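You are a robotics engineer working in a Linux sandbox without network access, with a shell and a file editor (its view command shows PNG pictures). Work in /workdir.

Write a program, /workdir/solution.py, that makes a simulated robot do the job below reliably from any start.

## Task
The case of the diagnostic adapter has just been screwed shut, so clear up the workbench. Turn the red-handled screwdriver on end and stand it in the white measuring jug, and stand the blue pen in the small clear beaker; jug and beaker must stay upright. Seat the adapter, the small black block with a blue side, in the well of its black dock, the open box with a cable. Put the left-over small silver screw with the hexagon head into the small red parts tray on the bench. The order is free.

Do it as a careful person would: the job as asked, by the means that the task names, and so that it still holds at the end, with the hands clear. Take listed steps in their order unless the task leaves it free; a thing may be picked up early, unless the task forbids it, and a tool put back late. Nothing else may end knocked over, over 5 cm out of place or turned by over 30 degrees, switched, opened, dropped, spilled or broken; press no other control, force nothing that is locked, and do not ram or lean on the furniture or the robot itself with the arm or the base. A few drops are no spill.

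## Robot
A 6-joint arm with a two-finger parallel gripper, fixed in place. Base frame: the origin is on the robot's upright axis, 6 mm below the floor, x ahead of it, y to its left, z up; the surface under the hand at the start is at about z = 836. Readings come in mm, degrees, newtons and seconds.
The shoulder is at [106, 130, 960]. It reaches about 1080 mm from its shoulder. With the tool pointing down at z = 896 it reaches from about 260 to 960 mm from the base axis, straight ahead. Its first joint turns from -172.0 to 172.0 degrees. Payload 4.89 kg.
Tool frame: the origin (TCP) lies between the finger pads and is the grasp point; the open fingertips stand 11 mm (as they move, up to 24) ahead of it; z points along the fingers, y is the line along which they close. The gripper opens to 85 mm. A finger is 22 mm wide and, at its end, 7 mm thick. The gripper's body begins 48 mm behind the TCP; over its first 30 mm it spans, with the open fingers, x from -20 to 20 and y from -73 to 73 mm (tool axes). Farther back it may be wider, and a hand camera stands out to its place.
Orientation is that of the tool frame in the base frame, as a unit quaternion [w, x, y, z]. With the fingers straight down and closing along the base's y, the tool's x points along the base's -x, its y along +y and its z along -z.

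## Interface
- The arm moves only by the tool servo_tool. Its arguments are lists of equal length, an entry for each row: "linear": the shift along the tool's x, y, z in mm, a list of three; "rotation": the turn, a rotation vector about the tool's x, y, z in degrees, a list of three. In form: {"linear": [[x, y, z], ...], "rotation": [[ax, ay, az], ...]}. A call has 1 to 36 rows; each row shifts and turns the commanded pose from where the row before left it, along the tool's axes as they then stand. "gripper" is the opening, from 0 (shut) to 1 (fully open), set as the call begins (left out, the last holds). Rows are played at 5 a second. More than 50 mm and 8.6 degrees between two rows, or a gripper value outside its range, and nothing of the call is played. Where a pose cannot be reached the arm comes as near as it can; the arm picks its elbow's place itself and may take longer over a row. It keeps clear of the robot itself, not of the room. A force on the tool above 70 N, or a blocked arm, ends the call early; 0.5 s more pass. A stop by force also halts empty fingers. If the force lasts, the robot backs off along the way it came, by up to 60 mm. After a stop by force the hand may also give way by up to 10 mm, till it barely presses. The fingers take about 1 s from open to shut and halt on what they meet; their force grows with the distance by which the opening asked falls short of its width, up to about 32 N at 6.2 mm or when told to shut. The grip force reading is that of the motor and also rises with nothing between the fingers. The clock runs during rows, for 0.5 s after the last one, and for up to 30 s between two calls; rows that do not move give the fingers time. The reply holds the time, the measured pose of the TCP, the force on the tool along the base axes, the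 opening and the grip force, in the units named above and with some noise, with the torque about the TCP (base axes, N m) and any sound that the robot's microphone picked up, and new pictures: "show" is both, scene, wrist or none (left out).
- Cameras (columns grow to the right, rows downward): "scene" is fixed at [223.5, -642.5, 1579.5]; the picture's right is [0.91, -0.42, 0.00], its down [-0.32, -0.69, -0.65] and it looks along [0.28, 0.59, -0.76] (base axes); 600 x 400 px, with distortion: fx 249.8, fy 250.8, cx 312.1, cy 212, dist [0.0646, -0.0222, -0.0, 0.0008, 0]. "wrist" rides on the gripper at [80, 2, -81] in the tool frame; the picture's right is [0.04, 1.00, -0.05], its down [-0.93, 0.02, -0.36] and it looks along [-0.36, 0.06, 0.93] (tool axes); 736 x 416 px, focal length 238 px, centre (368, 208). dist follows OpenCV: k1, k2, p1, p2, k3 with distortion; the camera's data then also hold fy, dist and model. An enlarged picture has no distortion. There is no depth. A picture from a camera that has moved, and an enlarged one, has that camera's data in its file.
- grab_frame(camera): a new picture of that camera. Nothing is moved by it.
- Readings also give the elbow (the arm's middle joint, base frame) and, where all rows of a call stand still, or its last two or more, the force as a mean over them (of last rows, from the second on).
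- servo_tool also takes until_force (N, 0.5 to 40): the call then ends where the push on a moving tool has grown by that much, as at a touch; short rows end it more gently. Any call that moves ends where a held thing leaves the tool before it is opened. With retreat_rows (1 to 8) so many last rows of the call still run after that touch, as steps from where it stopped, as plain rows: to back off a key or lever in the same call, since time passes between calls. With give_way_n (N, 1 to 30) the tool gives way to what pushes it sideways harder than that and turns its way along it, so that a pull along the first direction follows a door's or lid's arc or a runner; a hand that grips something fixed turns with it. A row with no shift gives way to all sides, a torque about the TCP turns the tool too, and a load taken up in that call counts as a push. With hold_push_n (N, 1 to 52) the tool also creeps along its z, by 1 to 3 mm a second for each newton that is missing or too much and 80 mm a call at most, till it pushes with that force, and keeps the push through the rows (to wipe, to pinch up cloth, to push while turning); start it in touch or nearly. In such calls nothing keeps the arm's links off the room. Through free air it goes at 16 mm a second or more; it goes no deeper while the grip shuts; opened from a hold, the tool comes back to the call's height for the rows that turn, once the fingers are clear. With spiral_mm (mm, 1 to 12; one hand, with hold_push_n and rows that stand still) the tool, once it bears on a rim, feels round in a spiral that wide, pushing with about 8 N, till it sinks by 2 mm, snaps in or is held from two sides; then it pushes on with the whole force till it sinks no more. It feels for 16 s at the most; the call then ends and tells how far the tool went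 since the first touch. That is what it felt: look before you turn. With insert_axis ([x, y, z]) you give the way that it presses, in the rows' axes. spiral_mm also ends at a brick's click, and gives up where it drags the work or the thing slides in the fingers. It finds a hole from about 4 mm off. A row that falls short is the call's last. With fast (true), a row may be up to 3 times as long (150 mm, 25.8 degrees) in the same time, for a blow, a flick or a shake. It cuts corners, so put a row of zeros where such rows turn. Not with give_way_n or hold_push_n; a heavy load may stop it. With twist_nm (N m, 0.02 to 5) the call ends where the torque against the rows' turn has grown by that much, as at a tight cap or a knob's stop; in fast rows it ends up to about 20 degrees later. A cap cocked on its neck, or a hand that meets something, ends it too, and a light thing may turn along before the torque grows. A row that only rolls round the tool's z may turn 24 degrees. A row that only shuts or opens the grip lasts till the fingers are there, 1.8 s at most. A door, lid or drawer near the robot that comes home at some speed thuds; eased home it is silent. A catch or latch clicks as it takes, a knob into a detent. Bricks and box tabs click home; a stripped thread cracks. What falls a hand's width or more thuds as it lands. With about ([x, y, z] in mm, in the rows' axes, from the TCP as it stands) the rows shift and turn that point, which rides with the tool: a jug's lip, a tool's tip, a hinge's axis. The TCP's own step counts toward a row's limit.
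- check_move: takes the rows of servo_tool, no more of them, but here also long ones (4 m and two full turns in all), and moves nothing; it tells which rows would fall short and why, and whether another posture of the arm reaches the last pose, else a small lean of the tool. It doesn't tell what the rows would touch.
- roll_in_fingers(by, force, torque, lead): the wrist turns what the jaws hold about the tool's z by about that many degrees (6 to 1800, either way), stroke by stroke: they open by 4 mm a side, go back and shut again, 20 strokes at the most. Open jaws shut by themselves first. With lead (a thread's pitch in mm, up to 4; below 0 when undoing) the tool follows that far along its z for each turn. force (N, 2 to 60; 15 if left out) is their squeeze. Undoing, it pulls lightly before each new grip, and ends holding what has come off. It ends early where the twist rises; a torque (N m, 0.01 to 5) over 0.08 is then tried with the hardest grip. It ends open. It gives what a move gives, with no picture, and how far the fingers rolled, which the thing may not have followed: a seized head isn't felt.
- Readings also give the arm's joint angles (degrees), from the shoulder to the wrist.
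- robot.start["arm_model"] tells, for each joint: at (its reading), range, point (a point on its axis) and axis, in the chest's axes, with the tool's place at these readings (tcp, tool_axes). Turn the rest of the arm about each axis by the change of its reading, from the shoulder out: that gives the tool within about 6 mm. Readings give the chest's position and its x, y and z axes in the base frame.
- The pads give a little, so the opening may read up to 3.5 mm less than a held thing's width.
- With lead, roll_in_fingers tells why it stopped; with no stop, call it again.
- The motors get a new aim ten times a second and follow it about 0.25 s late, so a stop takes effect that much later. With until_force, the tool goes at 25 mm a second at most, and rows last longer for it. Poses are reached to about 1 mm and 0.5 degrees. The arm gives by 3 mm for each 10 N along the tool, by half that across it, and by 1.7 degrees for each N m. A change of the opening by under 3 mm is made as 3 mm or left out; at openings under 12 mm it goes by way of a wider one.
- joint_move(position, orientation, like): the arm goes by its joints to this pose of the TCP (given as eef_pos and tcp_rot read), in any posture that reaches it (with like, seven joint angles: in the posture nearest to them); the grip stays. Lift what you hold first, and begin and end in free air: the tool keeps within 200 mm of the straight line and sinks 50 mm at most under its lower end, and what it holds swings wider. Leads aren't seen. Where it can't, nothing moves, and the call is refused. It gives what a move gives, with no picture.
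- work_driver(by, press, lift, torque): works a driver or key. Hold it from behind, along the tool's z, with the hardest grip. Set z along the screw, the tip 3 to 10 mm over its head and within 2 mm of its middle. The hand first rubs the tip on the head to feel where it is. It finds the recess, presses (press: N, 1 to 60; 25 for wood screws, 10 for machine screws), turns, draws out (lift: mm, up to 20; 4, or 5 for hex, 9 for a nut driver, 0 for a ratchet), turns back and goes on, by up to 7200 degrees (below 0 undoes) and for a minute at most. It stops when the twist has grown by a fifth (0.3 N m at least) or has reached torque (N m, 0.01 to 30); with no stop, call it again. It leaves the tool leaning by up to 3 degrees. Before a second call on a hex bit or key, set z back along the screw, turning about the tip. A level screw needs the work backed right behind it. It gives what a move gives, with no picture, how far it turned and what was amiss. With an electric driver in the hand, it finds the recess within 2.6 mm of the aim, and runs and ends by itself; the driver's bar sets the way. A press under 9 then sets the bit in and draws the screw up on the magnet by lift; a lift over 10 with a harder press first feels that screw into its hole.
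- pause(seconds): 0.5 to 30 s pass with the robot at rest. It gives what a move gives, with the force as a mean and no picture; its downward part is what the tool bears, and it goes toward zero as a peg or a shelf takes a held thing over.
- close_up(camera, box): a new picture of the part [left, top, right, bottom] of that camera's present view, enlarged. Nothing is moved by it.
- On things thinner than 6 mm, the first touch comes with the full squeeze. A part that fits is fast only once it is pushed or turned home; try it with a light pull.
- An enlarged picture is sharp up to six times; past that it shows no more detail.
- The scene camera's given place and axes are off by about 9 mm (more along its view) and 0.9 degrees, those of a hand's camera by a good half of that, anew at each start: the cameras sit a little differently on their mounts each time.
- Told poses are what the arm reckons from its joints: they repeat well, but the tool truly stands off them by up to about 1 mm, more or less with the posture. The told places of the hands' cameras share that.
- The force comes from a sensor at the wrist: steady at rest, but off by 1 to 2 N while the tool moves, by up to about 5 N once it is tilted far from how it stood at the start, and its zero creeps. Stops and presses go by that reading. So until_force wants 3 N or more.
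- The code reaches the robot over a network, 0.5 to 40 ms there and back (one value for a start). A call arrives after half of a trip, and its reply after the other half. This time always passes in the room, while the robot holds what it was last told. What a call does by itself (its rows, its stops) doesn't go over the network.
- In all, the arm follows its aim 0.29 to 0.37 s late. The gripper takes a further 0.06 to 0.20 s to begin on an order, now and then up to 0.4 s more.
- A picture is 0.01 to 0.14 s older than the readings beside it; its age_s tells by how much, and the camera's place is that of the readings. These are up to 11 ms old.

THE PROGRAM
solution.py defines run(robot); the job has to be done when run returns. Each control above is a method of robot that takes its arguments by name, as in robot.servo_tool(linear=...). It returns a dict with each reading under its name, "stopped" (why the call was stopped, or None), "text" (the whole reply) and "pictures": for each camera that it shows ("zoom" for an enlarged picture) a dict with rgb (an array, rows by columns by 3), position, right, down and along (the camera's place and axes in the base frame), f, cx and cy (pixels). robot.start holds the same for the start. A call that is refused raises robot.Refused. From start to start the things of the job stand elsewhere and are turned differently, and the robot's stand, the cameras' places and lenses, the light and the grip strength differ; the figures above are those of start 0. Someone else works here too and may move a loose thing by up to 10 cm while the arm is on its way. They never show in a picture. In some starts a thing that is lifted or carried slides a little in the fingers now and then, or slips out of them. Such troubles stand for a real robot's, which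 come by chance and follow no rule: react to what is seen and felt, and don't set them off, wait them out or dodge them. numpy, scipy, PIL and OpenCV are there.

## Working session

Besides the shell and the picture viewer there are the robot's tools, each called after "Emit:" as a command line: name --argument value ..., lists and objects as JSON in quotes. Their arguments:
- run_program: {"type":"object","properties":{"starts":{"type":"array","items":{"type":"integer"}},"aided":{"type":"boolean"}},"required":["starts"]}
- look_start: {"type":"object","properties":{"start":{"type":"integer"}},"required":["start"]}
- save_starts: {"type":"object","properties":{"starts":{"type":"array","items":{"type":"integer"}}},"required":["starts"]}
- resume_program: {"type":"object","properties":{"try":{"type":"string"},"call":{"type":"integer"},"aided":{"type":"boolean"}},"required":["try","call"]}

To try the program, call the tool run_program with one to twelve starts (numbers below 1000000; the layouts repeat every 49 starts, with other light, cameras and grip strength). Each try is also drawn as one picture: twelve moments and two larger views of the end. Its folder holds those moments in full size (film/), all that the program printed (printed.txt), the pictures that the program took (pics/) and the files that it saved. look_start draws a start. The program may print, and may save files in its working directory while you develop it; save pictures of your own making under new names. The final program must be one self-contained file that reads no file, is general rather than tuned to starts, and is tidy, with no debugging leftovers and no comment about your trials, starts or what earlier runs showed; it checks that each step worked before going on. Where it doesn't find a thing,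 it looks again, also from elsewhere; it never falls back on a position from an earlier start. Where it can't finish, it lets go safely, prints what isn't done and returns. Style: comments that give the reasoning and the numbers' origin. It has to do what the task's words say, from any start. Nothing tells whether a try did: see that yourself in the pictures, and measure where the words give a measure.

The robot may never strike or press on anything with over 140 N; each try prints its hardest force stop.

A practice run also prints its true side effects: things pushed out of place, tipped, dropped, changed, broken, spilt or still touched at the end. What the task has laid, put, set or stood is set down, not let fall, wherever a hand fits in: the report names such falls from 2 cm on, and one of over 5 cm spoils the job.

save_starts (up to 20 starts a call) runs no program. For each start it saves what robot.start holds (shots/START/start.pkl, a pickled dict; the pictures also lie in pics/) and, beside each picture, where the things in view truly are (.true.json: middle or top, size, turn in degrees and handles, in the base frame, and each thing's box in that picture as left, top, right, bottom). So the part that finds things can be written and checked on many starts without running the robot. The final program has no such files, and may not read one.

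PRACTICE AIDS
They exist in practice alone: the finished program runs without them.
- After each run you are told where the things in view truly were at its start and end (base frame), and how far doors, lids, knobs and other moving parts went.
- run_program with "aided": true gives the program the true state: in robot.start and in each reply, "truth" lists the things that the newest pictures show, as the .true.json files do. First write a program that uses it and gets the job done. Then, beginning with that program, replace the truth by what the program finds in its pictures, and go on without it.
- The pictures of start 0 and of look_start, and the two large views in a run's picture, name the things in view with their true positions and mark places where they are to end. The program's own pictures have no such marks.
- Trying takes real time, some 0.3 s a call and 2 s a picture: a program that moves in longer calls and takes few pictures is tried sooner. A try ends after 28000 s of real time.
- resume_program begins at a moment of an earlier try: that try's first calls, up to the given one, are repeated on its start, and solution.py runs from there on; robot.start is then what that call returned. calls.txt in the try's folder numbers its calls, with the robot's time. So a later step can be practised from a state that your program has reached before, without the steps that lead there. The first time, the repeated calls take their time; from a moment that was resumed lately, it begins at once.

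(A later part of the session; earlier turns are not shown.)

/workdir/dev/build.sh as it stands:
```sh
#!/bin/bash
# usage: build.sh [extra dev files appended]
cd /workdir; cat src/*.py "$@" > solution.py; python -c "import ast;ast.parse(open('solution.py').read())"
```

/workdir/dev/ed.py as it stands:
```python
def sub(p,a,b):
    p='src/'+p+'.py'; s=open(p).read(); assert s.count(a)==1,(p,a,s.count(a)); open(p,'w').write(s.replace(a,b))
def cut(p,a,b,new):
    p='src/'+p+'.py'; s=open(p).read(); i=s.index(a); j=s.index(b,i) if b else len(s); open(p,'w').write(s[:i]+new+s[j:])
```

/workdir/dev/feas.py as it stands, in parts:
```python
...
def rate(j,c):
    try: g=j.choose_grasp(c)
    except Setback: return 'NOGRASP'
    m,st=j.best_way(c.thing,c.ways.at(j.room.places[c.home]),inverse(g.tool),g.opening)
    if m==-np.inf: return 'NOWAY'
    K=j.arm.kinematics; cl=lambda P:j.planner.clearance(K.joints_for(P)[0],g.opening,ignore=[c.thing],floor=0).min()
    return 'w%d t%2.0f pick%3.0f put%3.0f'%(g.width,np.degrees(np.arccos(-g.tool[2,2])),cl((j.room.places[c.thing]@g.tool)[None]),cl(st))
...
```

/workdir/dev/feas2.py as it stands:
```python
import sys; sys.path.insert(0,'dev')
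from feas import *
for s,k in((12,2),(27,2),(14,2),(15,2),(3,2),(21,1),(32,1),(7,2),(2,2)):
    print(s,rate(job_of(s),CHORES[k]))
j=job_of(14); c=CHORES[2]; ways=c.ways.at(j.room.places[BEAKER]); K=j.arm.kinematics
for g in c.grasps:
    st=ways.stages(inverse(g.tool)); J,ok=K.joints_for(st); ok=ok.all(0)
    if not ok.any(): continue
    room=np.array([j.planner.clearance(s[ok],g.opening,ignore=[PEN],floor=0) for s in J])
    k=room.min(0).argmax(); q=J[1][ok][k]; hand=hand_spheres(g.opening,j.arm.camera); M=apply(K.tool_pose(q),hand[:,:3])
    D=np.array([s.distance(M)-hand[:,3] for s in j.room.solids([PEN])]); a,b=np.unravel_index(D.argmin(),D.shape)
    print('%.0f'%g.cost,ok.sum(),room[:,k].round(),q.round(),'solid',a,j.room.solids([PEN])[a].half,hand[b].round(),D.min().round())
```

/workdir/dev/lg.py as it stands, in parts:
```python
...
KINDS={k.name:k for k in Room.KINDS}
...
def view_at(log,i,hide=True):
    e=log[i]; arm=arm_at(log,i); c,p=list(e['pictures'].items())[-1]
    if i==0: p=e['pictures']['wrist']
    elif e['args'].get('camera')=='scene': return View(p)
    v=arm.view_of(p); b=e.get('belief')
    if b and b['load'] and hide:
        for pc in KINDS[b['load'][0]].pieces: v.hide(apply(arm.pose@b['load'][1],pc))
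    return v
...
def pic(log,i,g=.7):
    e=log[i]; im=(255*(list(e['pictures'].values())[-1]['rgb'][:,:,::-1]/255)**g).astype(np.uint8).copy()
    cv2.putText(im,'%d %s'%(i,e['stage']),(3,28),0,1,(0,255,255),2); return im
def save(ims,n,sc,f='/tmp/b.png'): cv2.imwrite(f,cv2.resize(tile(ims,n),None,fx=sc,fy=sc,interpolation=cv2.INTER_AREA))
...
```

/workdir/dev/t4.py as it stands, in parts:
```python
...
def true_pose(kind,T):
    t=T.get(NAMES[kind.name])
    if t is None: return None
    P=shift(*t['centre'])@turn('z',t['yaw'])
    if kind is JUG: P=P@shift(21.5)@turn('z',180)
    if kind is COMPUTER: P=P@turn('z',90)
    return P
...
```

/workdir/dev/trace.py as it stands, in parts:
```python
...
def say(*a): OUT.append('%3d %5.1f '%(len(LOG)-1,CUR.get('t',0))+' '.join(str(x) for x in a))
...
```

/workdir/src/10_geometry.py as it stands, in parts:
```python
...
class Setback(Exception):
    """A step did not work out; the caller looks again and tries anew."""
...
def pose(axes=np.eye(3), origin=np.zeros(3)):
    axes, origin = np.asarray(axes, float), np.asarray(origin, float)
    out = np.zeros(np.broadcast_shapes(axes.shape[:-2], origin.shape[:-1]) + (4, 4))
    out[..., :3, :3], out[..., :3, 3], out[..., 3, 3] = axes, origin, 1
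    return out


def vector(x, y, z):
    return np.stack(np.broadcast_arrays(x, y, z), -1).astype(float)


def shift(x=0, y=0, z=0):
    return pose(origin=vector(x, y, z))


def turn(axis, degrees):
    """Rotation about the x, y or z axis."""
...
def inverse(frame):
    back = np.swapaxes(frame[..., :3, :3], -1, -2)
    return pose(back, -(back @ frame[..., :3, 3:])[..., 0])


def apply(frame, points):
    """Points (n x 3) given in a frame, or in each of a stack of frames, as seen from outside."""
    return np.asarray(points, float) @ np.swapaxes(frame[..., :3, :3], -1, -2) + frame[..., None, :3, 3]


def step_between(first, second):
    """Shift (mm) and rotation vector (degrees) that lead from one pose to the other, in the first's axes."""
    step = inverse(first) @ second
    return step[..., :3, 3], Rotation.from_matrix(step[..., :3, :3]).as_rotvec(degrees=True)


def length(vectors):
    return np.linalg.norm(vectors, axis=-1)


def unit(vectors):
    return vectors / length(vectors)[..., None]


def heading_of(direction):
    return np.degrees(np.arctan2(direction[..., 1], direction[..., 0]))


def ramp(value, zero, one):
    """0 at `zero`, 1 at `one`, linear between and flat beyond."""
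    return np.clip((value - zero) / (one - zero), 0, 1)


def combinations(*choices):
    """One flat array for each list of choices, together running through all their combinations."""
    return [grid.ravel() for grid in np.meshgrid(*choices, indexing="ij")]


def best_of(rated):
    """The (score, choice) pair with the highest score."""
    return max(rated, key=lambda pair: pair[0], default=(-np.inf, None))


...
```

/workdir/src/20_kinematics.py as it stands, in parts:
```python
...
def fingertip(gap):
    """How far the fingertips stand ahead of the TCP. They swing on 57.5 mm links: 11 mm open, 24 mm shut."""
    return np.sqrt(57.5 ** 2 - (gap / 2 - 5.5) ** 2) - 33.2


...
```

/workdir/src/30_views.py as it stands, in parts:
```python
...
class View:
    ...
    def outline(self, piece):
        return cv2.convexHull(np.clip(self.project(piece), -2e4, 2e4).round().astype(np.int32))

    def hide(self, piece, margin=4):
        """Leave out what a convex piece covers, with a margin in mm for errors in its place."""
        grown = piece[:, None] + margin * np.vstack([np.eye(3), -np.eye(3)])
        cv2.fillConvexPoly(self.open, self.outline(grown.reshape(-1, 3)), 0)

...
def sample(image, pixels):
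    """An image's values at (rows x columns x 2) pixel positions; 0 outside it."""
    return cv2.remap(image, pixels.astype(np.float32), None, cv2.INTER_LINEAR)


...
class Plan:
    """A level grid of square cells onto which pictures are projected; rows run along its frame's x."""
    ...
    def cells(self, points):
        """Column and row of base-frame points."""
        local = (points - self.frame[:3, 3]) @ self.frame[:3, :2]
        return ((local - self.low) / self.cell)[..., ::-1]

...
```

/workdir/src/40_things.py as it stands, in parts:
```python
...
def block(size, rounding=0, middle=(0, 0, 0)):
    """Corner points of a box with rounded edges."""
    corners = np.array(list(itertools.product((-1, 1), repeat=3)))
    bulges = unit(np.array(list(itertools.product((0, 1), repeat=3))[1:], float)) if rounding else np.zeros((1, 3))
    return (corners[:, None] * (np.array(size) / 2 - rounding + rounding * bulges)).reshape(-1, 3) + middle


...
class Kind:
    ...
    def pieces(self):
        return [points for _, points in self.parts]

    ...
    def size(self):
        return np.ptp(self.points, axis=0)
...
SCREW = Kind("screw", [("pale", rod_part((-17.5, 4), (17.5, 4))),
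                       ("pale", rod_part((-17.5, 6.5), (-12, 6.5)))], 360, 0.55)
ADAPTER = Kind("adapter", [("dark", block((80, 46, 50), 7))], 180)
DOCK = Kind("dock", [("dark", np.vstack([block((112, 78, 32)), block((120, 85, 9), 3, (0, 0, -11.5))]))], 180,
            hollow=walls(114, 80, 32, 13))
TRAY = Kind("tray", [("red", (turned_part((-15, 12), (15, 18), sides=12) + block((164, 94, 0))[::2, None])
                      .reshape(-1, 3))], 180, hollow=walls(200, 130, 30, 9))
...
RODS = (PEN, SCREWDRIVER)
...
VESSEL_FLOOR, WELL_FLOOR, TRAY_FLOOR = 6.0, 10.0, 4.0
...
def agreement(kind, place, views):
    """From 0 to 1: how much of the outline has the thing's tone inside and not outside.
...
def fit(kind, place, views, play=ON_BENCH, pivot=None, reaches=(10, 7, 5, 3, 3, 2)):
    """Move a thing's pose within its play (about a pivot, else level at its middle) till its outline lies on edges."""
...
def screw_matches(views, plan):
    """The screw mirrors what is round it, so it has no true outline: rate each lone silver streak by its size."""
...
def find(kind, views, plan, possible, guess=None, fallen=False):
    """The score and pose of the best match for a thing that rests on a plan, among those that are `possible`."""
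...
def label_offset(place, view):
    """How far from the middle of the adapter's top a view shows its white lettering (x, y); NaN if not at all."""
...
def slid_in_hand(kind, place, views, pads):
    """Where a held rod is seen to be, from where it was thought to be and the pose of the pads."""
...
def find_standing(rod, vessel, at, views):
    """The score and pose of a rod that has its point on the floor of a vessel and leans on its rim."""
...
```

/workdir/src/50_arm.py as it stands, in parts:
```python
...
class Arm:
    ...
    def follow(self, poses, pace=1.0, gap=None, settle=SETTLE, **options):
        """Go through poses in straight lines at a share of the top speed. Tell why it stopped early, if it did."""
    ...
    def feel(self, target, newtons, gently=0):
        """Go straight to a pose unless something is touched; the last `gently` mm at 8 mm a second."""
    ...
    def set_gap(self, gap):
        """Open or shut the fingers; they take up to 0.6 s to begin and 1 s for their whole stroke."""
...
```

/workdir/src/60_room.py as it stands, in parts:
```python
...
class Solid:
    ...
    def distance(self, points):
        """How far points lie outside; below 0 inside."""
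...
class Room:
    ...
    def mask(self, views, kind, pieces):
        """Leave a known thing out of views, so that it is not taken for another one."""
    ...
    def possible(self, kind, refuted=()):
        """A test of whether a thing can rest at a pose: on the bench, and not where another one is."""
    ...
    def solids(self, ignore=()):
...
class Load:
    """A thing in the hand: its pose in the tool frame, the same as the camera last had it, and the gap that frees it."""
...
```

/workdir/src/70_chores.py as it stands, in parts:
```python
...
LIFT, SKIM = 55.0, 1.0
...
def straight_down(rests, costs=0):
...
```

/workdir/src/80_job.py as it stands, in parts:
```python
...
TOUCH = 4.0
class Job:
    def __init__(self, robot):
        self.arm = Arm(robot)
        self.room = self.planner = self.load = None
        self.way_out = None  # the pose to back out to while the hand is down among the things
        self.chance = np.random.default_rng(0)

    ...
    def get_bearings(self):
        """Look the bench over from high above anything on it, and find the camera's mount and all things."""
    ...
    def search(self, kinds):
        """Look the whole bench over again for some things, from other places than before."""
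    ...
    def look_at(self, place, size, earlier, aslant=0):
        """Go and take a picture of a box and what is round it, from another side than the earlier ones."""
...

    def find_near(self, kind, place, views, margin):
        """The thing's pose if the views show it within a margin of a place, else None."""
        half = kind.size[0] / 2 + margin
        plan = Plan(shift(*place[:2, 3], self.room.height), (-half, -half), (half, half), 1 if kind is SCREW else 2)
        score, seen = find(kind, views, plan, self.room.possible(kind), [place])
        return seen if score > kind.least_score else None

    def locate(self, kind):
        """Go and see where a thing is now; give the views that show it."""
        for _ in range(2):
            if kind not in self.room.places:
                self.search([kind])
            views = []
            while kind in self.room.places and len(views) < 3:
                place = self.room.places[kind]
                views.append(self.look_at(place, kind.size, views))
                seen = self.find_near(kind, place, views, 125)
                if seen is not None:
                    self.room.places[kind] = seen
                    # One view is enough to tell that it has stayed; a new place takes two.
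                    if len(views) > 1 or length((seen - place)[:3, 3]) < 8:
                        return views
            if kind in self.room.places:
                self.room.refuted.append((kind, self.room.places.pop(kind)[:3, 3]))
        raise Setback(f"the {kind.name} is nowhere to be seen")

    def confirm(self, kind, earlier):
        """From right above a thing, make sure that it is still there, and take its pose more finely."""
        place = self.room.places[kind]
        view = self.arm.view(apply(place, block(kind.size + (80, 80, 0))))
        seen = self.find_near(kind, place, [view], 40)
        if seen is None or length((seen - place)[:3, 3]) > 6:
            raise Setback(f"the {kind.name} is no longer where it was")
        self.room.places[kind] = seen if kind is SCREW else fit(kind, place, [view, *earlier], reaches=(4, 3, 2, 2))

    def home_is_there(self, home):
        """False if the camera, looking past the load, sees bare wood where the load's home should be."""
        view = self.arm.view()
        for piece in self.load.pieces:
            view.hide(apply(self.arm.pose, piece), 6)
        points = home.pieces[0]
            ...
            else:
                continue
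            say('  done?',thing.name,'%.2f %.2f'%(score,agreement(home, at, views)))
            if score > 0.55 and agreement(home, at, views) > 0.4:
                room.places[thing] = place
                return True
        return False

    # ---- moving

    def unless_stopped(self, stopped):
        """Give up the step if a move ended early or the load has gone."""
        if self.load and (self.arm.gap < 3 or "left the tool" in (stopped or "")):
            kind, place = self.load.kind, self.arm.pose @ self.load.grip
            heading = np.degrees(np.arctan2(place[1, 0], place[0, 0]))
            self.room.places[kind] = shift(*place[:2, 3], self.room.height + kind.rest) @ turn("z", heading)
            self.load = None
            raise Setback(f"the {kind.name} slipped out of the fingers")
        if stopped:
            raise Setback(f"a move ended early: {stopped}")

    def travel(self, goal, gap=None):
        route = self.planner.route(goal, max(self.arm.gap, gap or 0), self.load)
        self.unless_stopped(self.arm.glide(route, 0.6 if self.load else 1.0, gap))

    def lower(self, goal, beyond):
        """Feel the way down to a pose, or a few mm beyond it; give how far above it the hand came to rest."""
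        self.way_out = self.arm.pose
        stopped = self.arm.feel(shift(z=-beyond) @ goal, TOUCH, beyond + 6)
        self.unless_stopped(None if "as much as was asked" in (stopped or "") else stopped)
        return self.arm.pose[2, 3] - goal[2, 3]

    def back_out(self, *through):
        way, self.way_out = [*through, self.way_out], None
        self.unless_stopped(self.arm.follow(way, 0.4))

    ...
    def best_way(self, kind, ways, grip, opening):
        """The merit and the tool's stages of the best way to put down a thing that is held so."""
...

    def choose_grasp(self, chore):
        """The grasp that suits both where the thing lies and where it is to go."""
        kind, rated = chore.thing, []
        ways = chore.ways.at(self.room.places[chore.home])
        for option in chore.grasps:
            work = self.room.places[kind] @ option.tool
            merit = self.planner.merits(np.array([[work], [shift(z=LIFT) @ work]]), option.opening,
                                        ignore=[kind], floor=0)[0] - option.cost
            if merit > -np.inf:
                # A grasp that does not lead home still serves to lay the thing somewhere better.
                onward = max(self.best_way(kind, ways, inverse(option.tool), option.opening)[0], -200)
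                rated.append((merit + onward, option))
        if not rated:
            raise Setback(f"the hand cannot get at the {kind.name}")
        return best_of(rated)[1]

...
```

```bash
cd /workdir && python - <<'E'
import sys; sys.path.insert(0,'dev')
from ed import *
p='80_job'
sub(p,'''        self.chance =''','''        self.fallen = set()  # things that slipped out, and may lie anyhow
        self.start = self.arm.pose
        self.chance =''')
cut(p,'    def find_near','    # ---- moving','''    def find_near(self, kind, place, views, margin):
        """The thing's pose if the views show it within a margin of a place, else None."""
        room, half = self.room, kind.size[0] / 2 + margin
        for other in set(room.places) - {kind}:
            room.mask(views[-1:], other, other.hollow or other.pieces)
        plan = Plan(shift(*place[:2, 3], room.height), (-half, -half), (half, half), 1 if kind is SCREW else 2)
        score, seen = find(kind, views, plan, room.possible(kind), place, kind in self.fallen and len(views) > 1)
        return seen if score > kind.least_score else None

    def locate(self, kind):
        """Go and see where a thing is now; give the views that show it."""
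        places = self.room.places
        for _ in range(2):
            if kind not in places:
                self.search([kind])
            views = []
            while kind in places and len(views) < 3:
                place = places[kind]
                views.append(self.look_at(place, kind.size + (120, 120, 0) if kind in self.fallen else kind.size, views))
                seen = self.find_near(kind, place, views, 200 if kind in self.fallen else 125)
                if seen is not None:
                    places[kind] = seen
                    # One view is enough to tell that it has stayed; a new place takes two.
                    if len(views) > 1 or (length((seen - place)[:3, 3]) < 8 and kind not in self.fallen):
                        return views
            if kind in places:
                self.room.refuted[kind].append(places.pop(kind))
        raise Setback(f"the {kind.name} is nowhere to be seen")

    def adapter_is_upright(self, views):
        """Whether its label is on top. If not, its pose is rolled onto the side that the label is not on."""
        place = self.room.places[ADAPTER]
        rolls = [place @ shift(z=(ADAPTER.size[1] - ADAPTER.size[2]) / 2) @ turn("x", roll) for roll in (90, -90)]
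        for more in (True, True, False):
            for lying in (place, *rolls):
                if any(length(label_offset(lying, view)) < 8 for view in views):
                    self.room.places[ADAPTER] = lying
                    return lying is place
            if more:
                views = [*views, self.look_at(place, ADAPTER.size, views, aslant=40)]
        # With no label in sight, a quarter turn either way brings it out.
        self.room.places[ADAPTER] = rolls[0]
        return False

    def confirm(self, kind, earlier):
        """From right above a thing, make sure that it is still there, and take its pose more finely."""
        place = self.room.places[kind]
        view = self.arm.view(apply(place, block(kind.size + (80, 80, 0))))
        seen = self.find_near(kind, place, [view], 40)
        if seen is None or length((seen - place)[:3, 3]) > 6:
            raise Setback(f"the {kind.name} is no longer where it was")
        self.room.places[kind] = seen if kind is SCREW else fit(kind, place, [view, *earlier], reaches=(4, 3, 2, 2))

    def confirm_home(self, home):
        """Look past the load, and make sure that no bare wood shows where its home should be."""
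        view = self.arm.view()
        for piece in self.load.pieces:
            view.hide(apply(self.arm.pose, piece), 6)
        points = home.pieces[0]
        inside = apply(self.room.places[home], points * (1 - 4 / abs(points).max(0)))
        covered = cv2.fillConvexPoly(np.zeros_like(view.open), view.outline(inside), 1) * view.open
        bare = (covered * view.tones["wood"]).sum() / (covered.sum() + 300)
        say('  home',home.name,int(covered.sum()),'%.2f'%bare)
        # The tray fills the picture, and the white balance then makes much of it look like wood.
        if bare > (0.8 if home is TRAY else 0.15):
            raise Setback(f"the {home.name} is no longer where it was")

    def load_as_seen(self):
        """The held rod's pose in the tool frame, as the camera has it.

        The camera is in the plane in which the rod can swing, so only the rod's width tells how
        far off it is. That takes close-ups, one of each end of its coloured part.
        """
        arm, kind = self.arm, self.load.kind
        place, marks = arm.pose @ self.load.seen, kind.pieces[0][:, 0]
        views = [arm.view(apply(place, block((56, 30, 16), 0, (x, 0, 0)))) for x in (marks.min() + 6, marks.max() - 14)]
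        for view in views:
            view.open[:] = 1  # it shows between the fingers too
        pads = arm.pose @ shift(z=fingertip(arm.gap) - kind.rest / 2)
        return inverse(arm.pose) @ slid_in_hand(kind, place, views, pads)

    def load_has_slid(self):
        """Whether the held rod's point has moved in the hand since the last look; if so, allow for it."""
        load = self.load
        seen, point = self.load_as_seen(), [(load.kind.size[0] / 2, 0, 0)]
        say('  slid',np.round(np.ravel(step_between(load.seen,seen)),1),'tip %.1f'%length(apply(seen, point) - apply(load.seen, point))[0])
        # A twentieth of its length is less than the room that it has in its vessel.
        if length(apply(seen, point) - apply(load.seen, point))[0] < load.kind.size[0] / 20:
            return False
        # Only the change is taken over, as the camera's own error is the same in both looks.
        load.grip, load.seen = seen @ inverse(load.seen) @ load.grip, seen
        return True

    def seen_at_home(self, chore, views):
        """The thing's pose if two views show it in its home, else None."""
        at = self.room.places[chore.home]
        if chore.thing is ADAPTER:
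            # Were it 6 mm higher than seated, the views would differ on its label's place by over 3.
            place = at @ chore.ways.rests[0]
            first, second = (label_offset(place, view) for view in views)
            say('  label',np.round(first,1),np.round(second,1))
            return place if length(first - second) < 3.5 and length(first + second) / 2 < 9 else None
        if chore.thing is SCREW:
            floor = Plan(at @ shift(z=TRAY_FLOOR - TRAY.rest), (-95, -60), (95, 60), 1)
            score, place = best_of(match for view in views for match in screw_matches([view], floor))
        else:
            score, place = find_standing(chore.thing, chore.home, at, views)
        say('  athome %.2f'%score)
        return place if score > 0.55 else None

    def is_done(self, chore):
        """If a thing was last known to be near its home, go and see whether it is in it and the home upright."""
        thing, home, places = chore.thing, chore.home, self.room.places
        if thing not in places or length((places[thing] - places[home])[:2, 3]) > home.size[0] / 2 + 30:
            return False
        views = []
        for _ in range(3):
            views.append(self.look_at(places[home] @ shift(z=home.rest / 2), home.size * (1, 1, 1.5), views))
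            if len(views) > 1:
                places[home] = fit(home, places[home], views)
                place = self.seen_at_home(chore, views[-2:])
                say('  done?',thing.name,place is not None,'%.2f'%agreement(home, places[home], views))
                if place is not None and agreement(home, places[home], views) > 0.4:
                    places[thing] = place
                    return True
        return False

''')
cut(p,'    def unless_stopped','    def travel','''    def unless_stopped(self, stopped):
        """Give up the step if a move ended early or the load has gone."""
        if self.load and (self.arm.gap < 3 or "left the tool" in (stopped or "")):
            kind, place, self.load = self.load.kind, self.arm.pose @ self.load.grip, None
            below = shift(*place[:2, 3], self.room.height + kind.rest)
            self.room.places[kind] = below @ turn("z", heading_of(place[:3, 0]))
            self.fallen.add(kind)
            raise Setback(f"the {kind.name} slipped out of the fingers")
        if stopped:
            raise Setback(f"a move ended early: {stopped}")

''')
cut(p,'    def lower','    def back_out','''    def feel(self, goal, gently=0):
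        stopped = self.arm.feel(goal, TOUCH, gently)
        self.unless_stopped(None if "as much as was asked" in (stopped or "") else stopped)

    def lower(self, goal, beyond):
        """Feel the way down to a pose, or a few mm beyond it; give how far above it the hand came to rest."""
        self.way_out = self.arm.pose
        self.feel(shift(z=-beyond) @ goal, beyond + 6)
        return self.arm.pose[2, 3] - goal[2, 3]

''')
cut(p,'    def choose_grasp',None,'''    def choose_grasp(self, chore, ways):
        """The grasp that suits both where the thing lies and the ways to put it down."""
        kind, options = chore.thing, chore.grasps
        works = self.room.places[kind] @ np.array([option.tool for option in options])
        merits = [self.planner.merits(np.array([[work], [shift(z=LIFT) @ work]]), option.opening, ignore=[kind],
                                      floor=0)[0] - option.cost for work, option in zip(works, options)]
        rated = []
        for k in np.argsort(merits)[::-1]:
            # The fingers have to close on the level. Putting down only lowers a merit, so poor ones are skipped.
            if abs(works[k, 2, 1]) < 0.5 and merits[k] > best_of(rated)[0]:
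                onward = self.best_way(kind, ways, inverse(options[k].tool), options[k].opening)[0]
                # A grasp that does not lead there still serves to lay the thing somewhere better.
                rated.append((merits[k] + max(onward, -200), options[k]))
        if not rated:
            raise Setback(f"the hand cannot get at the {kind.name}")
        return best_of(rated)[1]

    def take(self, kind, option, views):
        """Take a thing with a grasp and lift it; the views are those that located it."""
        arm, places = self.arm, self.room.places
        self.travel(shift(z=LIFT) @ places[kind] @ option.tool, option.opening)
        self.confirm(kind, views)
        work = places[kind] @ option.tool
        self.unless_stopped(arm.follow([shift(z=LIFT - 10) @ work], 0.4, settle=0))
        # Thin things leave no room for the 2 mm by which the bench's height may be off, so touch it.
        thin = places[kind][2, 3] < self.room.height + 8
        short = self.lower(work, 6 if thin else 0)
        if short > (5 if kind in self.fallen else 3.5):
            raise Setback(f"the fingers met something on their way down to the {kind.name}")
        if thin:
            self.unless_stopped(arm.follow([shift(z=short + SKIM + 0.4) @ work], 0.2))
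        if kind is ADAPTER:
            # Once they are shut on it, the black fingers cannot be told from it.
            self.unless_stopped(arm.follow([]))
            self.confirm(kind, views)
        arm.set_gap(0)
        load = self.load = Load(kind, inverse(option.tool), inverse(option.tool), option.opening)
        held = 0.8 * option.width - 4 < arm.gap < option.width + 4
        if held and kind in RODS:
            load.seen = self.load_as_seen()
            say('  seen',np.round(np.ravel(step_between(self.load.grip,self.load.seen)),1))
            held = length((load.seen - load.grip)[:3, 3]) < 12
        if not held:
            self.load = None
            arm.set_gap(option.opening)
            raise Setback(f"the fingers missed the {kind.name}")
        del places[kind]
        self.fallen.discard(kind)
        self.back_out()

    def set_down(self, ways, home=None):
        """Carry the load to the best of some ways, lower it till it rests, let go and draw back."""
        arm, load = self.arm, self.load
        for _ in range(3):
            merit, (hover, rest, away) = self.best_way(load.kind, ways, load.grip, load.opening)
            if merit == -np.inf:
                raise Setback(f"the {load.kind.name} cannot be put down there as it is held")
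            self.travel(hover)
            if not (load.kind in RODS and self.load_has_slid()):
                break
        else:
            raise Setback(f"the {load.kind.name} keeps sliding in the fingers")
        if home:
            self.confirm_home(home)
        # Pressed on its point a rod would turn in the fingers, so it stops at the floor; the rest is felt down.
        short = self.lower(rest, 0 if ways.upended else 8)
        if home:
            self.confirm_home(home)
            if not (self.seat(hover, rest, short) if home is DOCK else short < 14):
                raise Setback(f"the {load.kind.name} did not go into the {home.name}")
        self.room.places[load.kind], self.load = arm.pose @ load.grip, None
        arm.set_gap(load.opening)
        self.way_out = away
        self.back_out(*[arm.pose @ shift(z=-30)] * ways.upended)

    def seat(self, hover, rest, short):
        """Get the adapter down to the well's floor if it has stopped short; tell whether it is there.

        The dock's cable may lie across the well. Brought in from the side, just over the rim, the
        adapter pushes it off. Touching the rim first also tells its height, should it have slid.
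        """
        depth = DOCK.size[2] - WELL_FLOOR
        for side in SIDES:
            aside = shift(*side * 48 * self.room.places[DOCK][:3, 1])
            stages = aside @ np.array([[hover], [shift(z=depth) @ rest]])
            if short > 2.5 and self.planner.merits(stages, self.arm.gap, ignore=[DOCK], floor=0)[0] > -np.inf:
                self.way_out = aside @ hover
                self.back_out(hover)
                rest = shift(z=self.lower(stages[1, 0], 8)) @ rest
                self.unless_stopped(self.arm.follow([shift(z=2) @ self.arm.pose], 0.2))
                self.feel(shift(z=depth + 2) @ rest)
                short = self.lower(rest, 8)
                say('  swept',side,'short %.1f'%short)
                self.way_out = hover
        return short <= 2.5

    def free_spots(self, kind, near):
        """Ways to lay a thing on bare wood, well clear of the others and not far from a pose."""
        room = self.room
        x, y, heading = combinations(np.arange(95, 480, 35), np.arange(200, 1400, 35), np.arange(0, 360, 30))
        rests = room.bench @ shift(x, y, kind.rest) @ turn("z", heading)
        marks = apply(rests, vector(np.linspace(-0.5, 0.5, 7) * kind.size[0], 0, 0))
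        free = np.min([sample(room.bare, room.plan.cells(marks))] + [solid.distance(marks) for solid in room.solids()],
                      (0, 2)) - kind.size[1] / 2
        costs = 60 * ramp(free, 50, 0) + 0.02 * length((rests - near)[:, :3, 3])
        chosen = np.argsort(costs)[:600]
        return straight_down(rests[chosen], costs[chosen])

    def empty_hand(self):
        """After a setback: back out, and lay down what the hand holds; failing that, right where it is."""
        for _ in range(3):
            with contextlib.suppress(Setback):
                if self.way_out is not None:
                    self.back_out()
                if self.load:
                    self.set_down(self.free_spots(self.load.kind, self.arm.pose))
        with contextlib.suppress(Setback):
            if self.load:
                self.lower(shift(z=self.room.height - self.arm.pose[2, 3]) @ self.arm.pose, 0)
                self.arm.set_gap(self.load.opening)
                self.load = None
                self.back_out()

    def do(self, chore):
        """One go at a chore; it ends in a Setback unless the thing is seen to be at home."""
        thing, home, places = chore.thing, chore.home, self.room.places
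        self.locate(home)
        if thing in self.fallen and self.is_done(chore):
            return
        views = self.locate(thing)
        if thing is ADAPTER and not self.adapter_is_upright(views):
            spots = self.free_spots(thing, places[thing])
            self.take(thing, self.choose_grasp(chore, spots), views)
            self.set_down(spots)
            raise Setback("the adapter had to be turned over first")
        ways = chore.ways.at(places[home])
        self.take(thing, self.choose_grasp(chore, ways), views)
        self.set_down(ways, home)
        if not self.is_done(chore):
            self.fallen.add(thing)
            raise Setback(f"the {thing.name} is not seen in the {home.name}")

    def attempt(self, chore):
        """Have a go at a chore and tell whether it is done. Either way the hand ends empty and in free air."""
        try:
            if self.room is None:
                self.get_bearings()
            self.do(chore)
            return True
        except Setback as setback:
            print(f"Setback: {setback}.")
            self.empty_hand()
            return False

    def withdraw(self):
        with contextlib.suppress(Setback):
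            if self.room:
                self.travel(self.start)


def run(robot):
    job, left = Job(robot), CHORES
    # What resists gets a second round, when the other things are out of its way.
    for _ in range(2):
        left = [chore for chore in left if not any(job.attempt(chore) for _ in range(4))]
    job.withdraw()
    for chore in left:
        print(f"Not done: the {chore.thing.name} is not in the {chore.home.name}.")
    if not left:
        print("All four things are seen to be in their places.")
''')
E
sed -i 's/^wrap(Job,.choose_grasp.,None,lambda r,j,c:/wrap(Job,"choose_grasp",None,lambda r,j,*c:/; s/for _n in(.take.,.set_down.,.locate.,.confirm.,.is_done.,.search.)/for _n in("take","set_down","locate","confirm","is_done","search")/' dev/trace.py
sed -i 's/try: g=j.choose_grasp(c)/try: g=j.choose_grasp(c,c.ways.at(j.room.places[c.home]))/' dev/feas.py
cat > /tmp/x.py <<'E'

SIDES=(1,-1)
_run2=run
def run(robot):
    global SIDES,CHORES
    CHORES=CHORES[:1]
    if int(robot.start['pictures']['wrist']['rgb'].sum())%2: SIDES=(-1,1)
    _run2(robot)
E
dev/build.sh dev/trace.py /tmp/x.py; python dev/feas2.py | head -9
```

```text
12 w9 t20 pick 37 put 18
27 w9 t20 pick 13 put 18
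14 w9 t40 pick 28 put  2
15 w9 t30 pick 47 put  1
3 w9 t20 pick  2 put 18
21 w35 t16 pick 27 put 19
32 w13 t 8 pick  9 put 38
7 w9 t20 pick 68 put 11
2 w9 t20 pick 22 put 12
```

Emit:
run_program --starts '[9,58,107]' --aided true

```text
start 9: the program ran to its end; ended at 343 s after 198 calls; force stops 0; side effects: none; picture: runs/011_start9/film.png
truly, at the start (base frame, mm): screwdriver middle [569.0, 3.0, 834.0], turned 73.0 degrees; measuring jug middle [255.0, -282.0, 884.0], turned 59.0 degrees; pen middle [608.0, -98.0, 826.0], turned -149.0 degrees; beaker middle [747.0, -533.0, 859.0], turned -33.0 degrees; diagnostic adapter middle [697.0, -177.0, 847.0], turned 131.0 degrees; adapter dock middle [952.0, -242.0, 838.0], turned 54.0 degrees; eight millimetre bolt middle [384.0, -138.0, 828.0], turned 34.0 degrees; parts tray middle [813.0, 148.0, 837.0], turned -15.0 degrees
truly, at the end (base frame, mm): screwdriver middle [569.0, 3.0, 834.0], turned 73.0 degrees; measuring jug middle [255.0, -282.0, 884.0], turned 59.0 degrees; pen middle [608.0, -98.0, 826.0], turned -149.0 degrees; beaker middle [747.0, -533.0, 859.0], turned -33.0 degrees; diagnostic adapter middle [891.0, -111.0, 847.0], turned -161.0 degrees; adapter dock well top [952.0, -242.0, 831.0], turned 54.0 degrees; adapter dock middle [952.0, -242.0, 838.0], turned 54.0 degrees; eight millimetre bolt middle [384.0, -138.0, 828.0], turned 34.0 degrees; parts tray middle [813.0, 148.0, 837.0], turned -15.0 degrees
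truly, parts that move: computer power key slides from 0 (shut) to 4 (open) mm: -0 at the start, -0 to -0 on the way, -0 at the end; sanitiser pump slides from 0 (shut) to 13 (open) mm: -0 at the start, -0 to -0 on the way, -0 at the end; remote power key slides from 0 (shut) to 4 (open) mm: -0 at the start, -0 to -0 on the way, -0 at the end
Setback: the adapter did not go into the dock.
Setback: the adapter did not go into the dock.
Setback: the adapter did not go into the dock.
Setback: the adapter is no longer where it was.
Setback: the adapter did not go into the dock.
Setback: the adapter did not go into the dock.
Setback: the adapter is no longer where it was.
Setback: the adapter is no longer where it was.
Not done: the adapter is not in the dock.

start 58: the program ran to its end; ended at 407 s after 232 calls; force stops 0; side effects: none; picture: runs/011_start58/film.png
truly, at the start (base frame, mm): screwdriver middle [569.0, 3.0, 834.0], turned 73.0 degrees; measuring jug middle [255.0, -282.0, 884.0], turned 59.0 degrees; pen middle [608.0, -98.0, 826.0], turned -149.0 degrees; beaker middle [747.0, -533.0, 859.0], turned -33.0 degrees; diagnostic adapter middle [697.0, -177.0, 847.0], turned 131.0 degrees; adapter dock well top [952.0, -242.0, 831.0], turned 54.0 degrees; adapter dock middle [952.0, -242.0, 838.0], turned 54.0 degrees; eight millimetre bolt middle [384.0, -138.0, 828.0], turned 34.0 degrees; parts tray middle [813.0, 148.0, 837.0], turned -15.0 degrees
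truly, at the end (base frame, mm): screwdriver middle [569.0, 3.0, 834.0], turned 73.0 degrees; measuring jug middle [255.0, -282.0, 884.0], turned 59.0 degrees; pen middle [608.0, -98.0, 826.0], turned -149.0 degrees; beaker middle [747.0, -533.0, 859.0], turned -33.0 degrees; diagnostic adapter middle [893.0, -112.0, 847.0], turned -160.0 degrees; adapter dock well top [952.0, -242.0, 831.0], turned 54.0 degrees; adapter dock middle [952.0, -242.0, 838.0], turned 54.0 degrees; eight millimetre bolt middle [384.0, -138.0, 828.0], turned 34.0 degrees; parts tray middle [813.0, 148.0, 837.0], turned -15.0 degrees
truly, parts that move: computer power key slides from 0 (shut) to 4 (open) mm: -0 at the start, -0 to -0 on the way, -0 at the end; sanitiser pump slides from 0 (shut) to 13 (open) mm: -0 at the start, -0 to -0 on the way, -0 at the end; remote power key slides from 0 (shut) to 4 (open) mm: -0 at the start, -0 to -0 on the way, -0 at the end
Setback: the adapter did not go into the dock.
Setback: the adapter did not go into the dock.
Setback: the adapter did not go into the dock.
Setback: the adapter did not go into the dock.
Setback: the adapter did not go into the dock.
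Setback: the adapter is no longer where it was.
Setback: the adapter did not go into the dock.
Setback: the adapter did not go into the dock.
Not done: the adapter is not in the dock.

start 107: the program ran to its end; ended at 409 s after 233 calls; force stops 0; side effects: none; picture: runs/011_start107/film.png
truly, at the start (base frame, mm): screwdriver middle [569.0, 3.0, 834.0], turned 73.0 degrees; measuring jug middle [255.0, -282.0, 884.0], turned 59.0 degrees; pen middle [608.0, -98.0, 826.0], turned -149.0 degrees; beaker middle [747.0, -533.0, 859.0], turned -33.0 degrees; diagnostic adapter middle [697.0, -177.0, 847.0], turned 131.0 degrees; adapter dock well top [952.0, -242.0, 831.0], turned 54.0 degrees; adapter dock middle [952.0, -242.0, 838.0], turned 54.0 degrees; eight millimetre bolt middle [384.0, -138.0, 828.0], turned 34.0 degrees; parts tray middle [813.0, 148.0, 837.0], turned -15.0 degrees; sanitiser pump middle [764.0, -435.0, 1006.0], slid to -0.0 (shut 0.0, open 13.0)
truly, at the end (base frame, mm): screwdriver middle [569.0, 3.0, 834.0], turned 73.0 degrees; measuring jug middle [255.0, -282.0, 884.0], turned 59.0 degrees; pen middle [608.0, -98.0, 826.0], turned -149.0 degrees; beaker middle [747.0, -533.0, 859.0], turned -33.0 degrees; diagnostic adapter middle [891.0, -111.0, 847.0], turned -160.0 degrees; adapter dock well top [952.0, -242.0, 831.0], turned 54.0 degrees; adapter dock middle [952.0, -242.0, 838.0], turned 54.0 degrees; eight millimetre bolt middle [384.0, -138.0, 828.0], turned 34.0 degrees; parts tray middle [813.0, 148.0, 837.0], turned -15.0 degrees; sanitiser pump middle [764.0, -435.0, 1006.0], slid to -0.0 (shut 0.0, open 13.0)
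truly, parts that move: sanitiser pump slides from 0 (shut) to 13 (open) mm: -0 at the start, -0 to -0 on the way, -0 at the end; computer power key slides from 0 (shut) to 4 (open) mm: -0 at the start, -0 to -0 on the way, -0 at the end; remote power key slides from 0 (shut) to 4 (open) mm: -0 at the start, -0 to -0 on the way, -0 at the end
Setback: the adapter did not go into the dock.
Setback: the adapter did not go into the dock.
Setback: the adapter did not go into the dock.
Setback: the adapter is no longer where it was.
Setback: the adapter did not go into the dock.
Setback: the adapter did not go into the dock.
Setback: the adapter did not go into the dock.
Setback: the adapter did not go into the dock.
Not done: the adapter is not in the dock.
```

```bash
cd /workdir && sed -n '14,40p' runs/011_start9/trace.txt | grep -v 'dock lead' | cut -c1-100; grep -h swept runs/011*/trace.txt | awk '{print $4,$6}' | tr '\n' ';'; grep -h -B3 'no longer' runs/011_start9/trace.txt | head -12; python - <<'E'
import sys; sys.path.insert(0,'dev')
from lg import *
log=load('runs/011_start9'); D=inverse(true_pose(DOCK,log[20]['T']))
for i in range(32,50):
    e=log[i]
    if 'force' in e: print(i,apply(D,[e['T']['diagnostic adapter']['centre']])[0].round(),(D[:3,:3]@e['force']).round(1),apply(D,e['T']['dock lead']['corners'][2:]).round().ravel(),bool(e['stopped']))
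E
```

```text
 19  42.1   find dock 0.76 (-0.3,0.9|-0)
 19  42.1   route 1 [-19  32  70  97  99 -63] room 101 0.0s
 21  45.8   find adapter 0.98 (-0.8,-0.1|0)
 21  45.8   grasp w 46 x 8 tilt 32 0.5s
 21  45.8 TAKE ADAPTER
 21  45.8   route 1 [-22  22 110 162 104  24] room 36 0.0s
 23  50.0   find adapter 1.04 (-0.3,0.4|0)
 26  55.0   feel [-0.5 -0.7 -0.4] F [-0.7, -1.0, -0.7]
 28  56.0   find adapter 1.01 (-0.4,-0.3|2)
 29  58.9   gap 0 -> 46.0
 30  60.5 SET_DOWN ADAPTER
 30  60.5   route 2 [-32  64  27  93  58 -85] room 33 0.0s
 32  67.0   home dock 11970 0.02
 33  69.3   feel [ 0.4 -0.  34.3] F [1.6, 0.8, 0.3]
 34  69.3   home dock 11210 0.00
 37  74.4   feel [ 0.1 -0.1 12.8] F [0.9, 0.7, 1.7]
 39  78.4   feel [-0.5 -0.2 -0.3] F [1.0, 1.2, -0.5]
 40  79.5   feel [ 0.3 -0.  29.6] F [1.7, 0.8, 1.1]
 40  79.5   swept 1 short 21.6
 40  79.5   SETBACK the adapter did not go into the dock
 41  80.9 SET_DOWN ADAPTER LAY
 41  80.9   route 1 [-24  40  79 143  68 -40] room 24 0.0s
 44  88.2   feel [-0.5 -0.1  8.2] F [1.1, 0.4, 0.0]
1 21.9;1 21.7;1 21.9;1 21.7;1 21.6;1 22.1;1 21.8;1 21.0;1 21.8;1 21.3;1 21.7;1 22.1;1 22.2;1 21.6;1 21.6;1 21.4;1 21.6;1 21.8;1 21.8;110 199.3   find adapter 0.95 (4.5,0.7|5)
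113 204.0   feel [ 0.  -0.9  0.1] F [0.9, 0.4, 0.0]
115 205.0   find adapter 0.94 (7.6,0.4|9)
115 205.0   SETBACK the adapter is no longer where it was
--
179 313.0   find adapter 0.92 (1.9,0.6|3)
182 318.1   feel [-1.   0.4 -0.1] F [0.5, 0.2, 0.5]
184 319.1   find adapter 0.91 (4.4,3.5|-1)
184 319.1   SETBACK the adapter is no longer where it was
--
191 331.3   find adapter 0.93 (2.1,0.7|3)
194 336.5   feel [ 0.9  0.7 -0.8] F [0.7, 0.3, 0.4]
33 [-1.  1. 45.] [ 1.6 -0.8  0.3] [-40.  79.   1. -43.  38.  18.] True
35 [-0. 49. 74.] [ 1.  -0.5 -1.1] [-37.  81.  -4. -45.  43.  17.] False
36 [-0. 49. 47.] [ 1.3 -0.4  0.4] [-40.  79.   0. -45.  44.  17.] False
37 [-0. 49. 46.] [ 1.1 -0.3  1.7] [-40.  79.   1. -43.  38.  18.] True
38 [-0. 49. 47.] [ 1.4 -0.4 -0.6] [-40.  79.   0. -45.  44.  17.] False
39 [-1.  2. 47.] [ 1.6 -0.1 -0.5] [-36.  82.  -2. -44.  42.  18.] False
40 [-1.  1. 45.] [ 1.6 -0.9  1.1] [-36.  82.  -1. -41.  37.  19.] True
41 [ 0.  0. 73.] [ 1.5 -0.2 -1.2] [-37.  81.  -4. -44.  42.  17.] False
42 [ 69. 128.  64.] [ 0.6 -0.5 -1.5] [-37.  81.  -4. -44.  42.  17.] False
43 [ 68. 127.  15.] [ 0.5 -0.5 -1.3] [-37.  81.  -4. -44.  42.  17.] False
44 [ 70. 127.   9.] [ 1.  -0.7  0. ] [-37.  81.  -4. -44.  42.  17.] True
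45 [ 70. 127.   9.] [ 0.8 -0.6  0.5] [-37.  81.  -4. -44.  42.  17.] False
46 [ 70. 127.   9.] [ 0.8 -0.4 -0.1] [-37.  81.  -4. -44.  42.  17.] False
47 [ 70. 127.   9.] [ 0.1 -0.3 -0.5] [-37.  81.  -4. -44.  42.  17.] False
49 [ 70. 127.   9.] [-0.9 -0.1 -0.1] [-37.  81.  -4. -44.  42.  17.] False
```

```bash
cd /workdir && cat > dev/show.py <<'E'
import sys; sys.path.insert(0,'dev')
from lg import *
log=load(sys.argv[1]); k=KINDS[sys.argv[2]]; ims=[]
for i in map(int,sys.argv[3:]):
    v=view_at(log,i); im=pic(log,i); P=true_pose(k,log[i]['T'])
    t=cv2.cvtColor((v.tones[k.parts[0][0]]*255).astype(np.uint8),cv2.COLOR_GRAY2BGR); t[v.open==0]=(90,40,0)
    for pc in k.pieces: cv2.polylines(t,[v.outline(apply(P,pc))],True,(0,0,255),2)
    ims.append(np.vstack([im,t]))
save(ims,len(ims),.5)
E
python dev/show.py runs/011_start9 adapter 110 115 184
```

```text
(no output)
```

View /tmp/b.png

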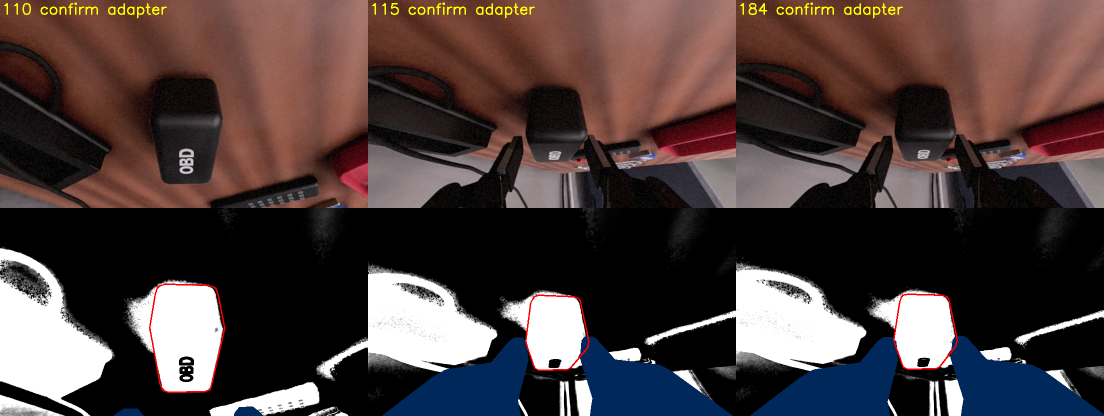

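```bash
cd /workdir && cat > dev/t9.py <<'E'
import sys; sys.path.insert(0,'dev')
from lg import *
for r in sorted(sum([glob.glob(a) for a in sys.argv[1:]],[])):
    log=load(r); o=[]
    for i,e in enumerate(log):
        st=e.get('stage') or ''
        if e['pictures'] and st.split()[-1:]==['adapter'] and st.split()[0] in('locate','confirm','take') and not e['belief']['load'] and len(o)<7:
            v=view_at(log,i); P=true_pose(ADAPTER,e['T']); m,s=step_between(P,fit(ADAPTER,P,[v]))
            sl=np.degrees(np.arccos(unit(v.eye-P[:3,3])[2]))
            o.append('%s%2.0f° %.1f,%.1f|%.0f L%.1f,%.1f'%(st[0],sl,m[0],m[1],s[2],*label_offset(P,v)))
    print(r[5:].replace('start',''),*o,sep='  ')
E
python dev/t9.py 'runs/009*' 'runs/010*' 'runs/011*'
```

```text
009_2  l 0° 0.1,0.3|0 L0.2,1.2  c20° 0.4,0.9|-1 L0.2,1.2
009_3  l 1° 0.5,0.7|1 L-0.2,1.0  c54° -1.3,1.1|3 L-1.8,7.2
009_4  l 0° -0.9,-0.6|0 L-0.8,0.2  c26° 0.3,-0.4|-3 L-1.2,0.5
009_5  l15° 0.9,-0.2|0 L-0.8,0.0  c59° -1.9,-0.7|-1 L8.8,0.2
009_6  l 1° 1.0,0.5|-0 L0.8,1.2  c47° 3.5,1.5|3 L1.5,1.5
009_7  l 0° -0.9,-1.1|0 L-0.8,-0.2  c29° 0.3,-0.1|2 L-0.8,-0.2
010_10  l 0° 0.9,0.1|0 L0.8,0.8  c26° 0.9,0.6|0 L0.8,1.2
010_11  l 0° -0.4,0.2|0 L0.2,0.8  c11° -0.1,1.0|-1 L0.2,1.2
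010_14  l 0° -0.9,-1.5|0 L-0.2,-1.2  c28° -1.7,-1.5|3 L0.0,-0.2
010_2  l 0° 0.2,0.5|1 L0.2,1.2  c14° -0.2,0.9|-0 L-0.2,1.5
010_8  l 1° -0.2,0.2|-1 L-0.7,0.8  c36° -0.7,3.6|-2 L0.5,1.8
010_9  l 1° -0.8,-0.4|-1 L-1.1,-0.2  c 5° -0.7,0.0|-0 L-0.8,0.2  l 0° -0.8,0.1|0 L-0.2,0.2  c47° -1.1,-0.7|2 L1.5,-0.2  l 0° 0.4,0.4|1 L0.8,0.2  c47° -0.3,-0.9|2 L2.0,-0.6  l 0° -1.2,0.3|1 L-0.8,0.5
011_107  l 0° 0.6,0.3|0 L0.3,0.2  c49° 0.4,-0.3|1 L0.2,-0.2  c67° 1.4,0.1|0 Lnan,nan  l 1° 1.3,-0.9|-0 L1.0,-0.2  c49° 2.5,-0.6|1 L0.2,-0.8  c68° 5.2,-0.7|3 Lnan,nan  l 1° 1.4,-1.2|0 L1.0,-0.2
011_58  l 0° 0.1,-0.8|-0 L0.5,-0.5  c48° -1.3,-0.7|0 L-2.0,-0.8  c66° -0.2,-0.8|1 Lnan,nan  l 0° 0.7,-0.7|0 L0.2,-0.2  c48° -0.1,-0.4|2 L-2.5,-0.5  c66° 1.3,0.0|1 Lnan,nan  l 0° 0.5,-1.1|0 L0.4,-0.5
011_9  l 1° -0.6,-0.0|-0 L-0.9,0.0  c47° -1.1,0.3|0 L-2.0,0.2  c66° -0.9,0.4|0 Lnan,nan  l 0° 0.6,-0.4|0 L0.2,0.5  c47° 1.5,1.1|2 L-1.0,1.0  c66° 2.7,1.4|2 Lnan,nan  l 0° -0.4,-1.1|-0 L-0.5,-0.2
```

```bash
cd /workdir && python - <<'E'
import sys; sys.path.insert(0,'dev')
from ed import *
p='80_job'
cut(p,'    def confirm(','    def confirm_home','''    def confirm(self, kind):
        """From right above a thing, make sure that it is still there; seen aslant, shadows shift it by up to 8 mm."""
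        place = self.room.places[kind]
        seen = self.find_near(kind, place, [self.arm.view(apply(place, block(kind.size + (80, 80, 0))))], 40)
        if seen is None or length((seen - place)[:3, 3]) > 12:
            raise Setback(f"the {kind.name} is no longer where it was")

''')
s=open('src/80_job.py').read()
s=s.replace('self.confirm(kind, views)','self.confirm(kind)').replace('def take(self, kind, option, views)','def take(self, kind, option)').replace('; the views are those that located it','').replace(', spots), views)',', spots))').replace(', ways), views)',', ways))')
open('src/80_job.py','w').write(s)
sub(p,'''        self.travel(shift(z=LIFT) @ places[kind] @ option.tool, option.opening)
        self.confirm(kind)
        work = places[kind] @ option.tool
''','''        work = places[kind] @ option.tool
        self.travel(shift(z=LIFT) @ work, option.opening)
        self.confirm(kind)
''')
cut(p,'        The dock\'s cable may','            stages = aside','''        The dock's cable may loop back over the well on its way to the wall. Brought in from inside
        that loop, just over the rim, the adapter pushes it off; so the corners away from the wall
        are tried first. Touching the rim also tells the adapter's height, should it have slid.
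        """
        depth = DOCK.size[2] - WELL_FLOOR
        corners = vector(*combinations((-28, 28), (-48, 48)), 0) @ self.room.places[DOCK][:3, :3].T
        for corner in corners[np.argsort(corners @ self.room.bench[:3, 0])]:
            aside = shift(*corner)
''')
sub(p,"say('  swept',side,","say('  swept',corner.round(),")
E
cat > /tmp/x.py <<'E'

CHORES=CHORES[:1]
def _run(robot):
    j=Job(robot); any(j.attempt(CHORES[0]) for _ in range(2)); j.withdraw()
E
dev/build.sh dev/trace.py /tmp/x.py
```

```text
(no output)
```

Emit:
run_program --starts '[9]' --aided true

```text
start 9: the program ran to its end; ended at 97 s after 48 calls; force stops 0; side effects: none; picture: runs/012_start9/film.png
truly, at the start (base frame, mm): screwdriver middle [569.0, 3.0, 834.0], turned 73.0 degrees; measuring jug middle [255.0, -282.0, 884.0], turned 59.0 degrees; pen middle [608.0, -98.0, 826.0], turned -149.0 degrees; beaker middle [747.0, -533.0, 859.0], turned -33.0 degrees; diagnostic adapter middle [697.0, -177.0, 847.0], turned 131.0 degrees; adapter dock middle [952.0, -242.0, 838.0], turned 54.0 degrees; eight millimetre bolt middle [384.0, -138.0, 828.0], turned 34.0 degrees; parts tray middle [813.0, 148.0, 837.0], turned -15.0 degrees
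truly, at the end (base frame, mm): screwdriver middle [569.0, 3.0, 834.0], turned 73.0 degrees; measuring jug middle [255.0, -282.0, 884.0], turned 59.0 degrees; pen middle [608.0, -98.0, 826.0], turned -149.0 degrees; beaker middle [747.0, -533.0, 859.0], turned -33.0 degrees; diagnostic adapter middle [952.0, -242.0, 857.0], turned -126.0 degrees; adapter dock well top [952.0, -242.0, 831.0], turned 54.0 degrees; adapter dock middle [952.0, -242.0, 838.0], turned 54.0 degrees; eight millimetre bolt middle [384.0, -138.0, 828.0], turned 34.0 degrees; parts tray middle [813.0, 148.0, 837.0], turned -15.0 degrees
truly, parts that move: computer power key slides from 0 (shut) to 4 (open) mm: -0 at the start, -0 to -0 on the way, -0 at the end; sanitiser pump slides from 0 (shut) to 13 (open) mm: -0 at the start, -0 to -0 on the way, -0 at the end; remote power key slides from 0 (shut) to 4 (open) mm: -0 at the start, -0 to -0 on the way, -0 at the end
```

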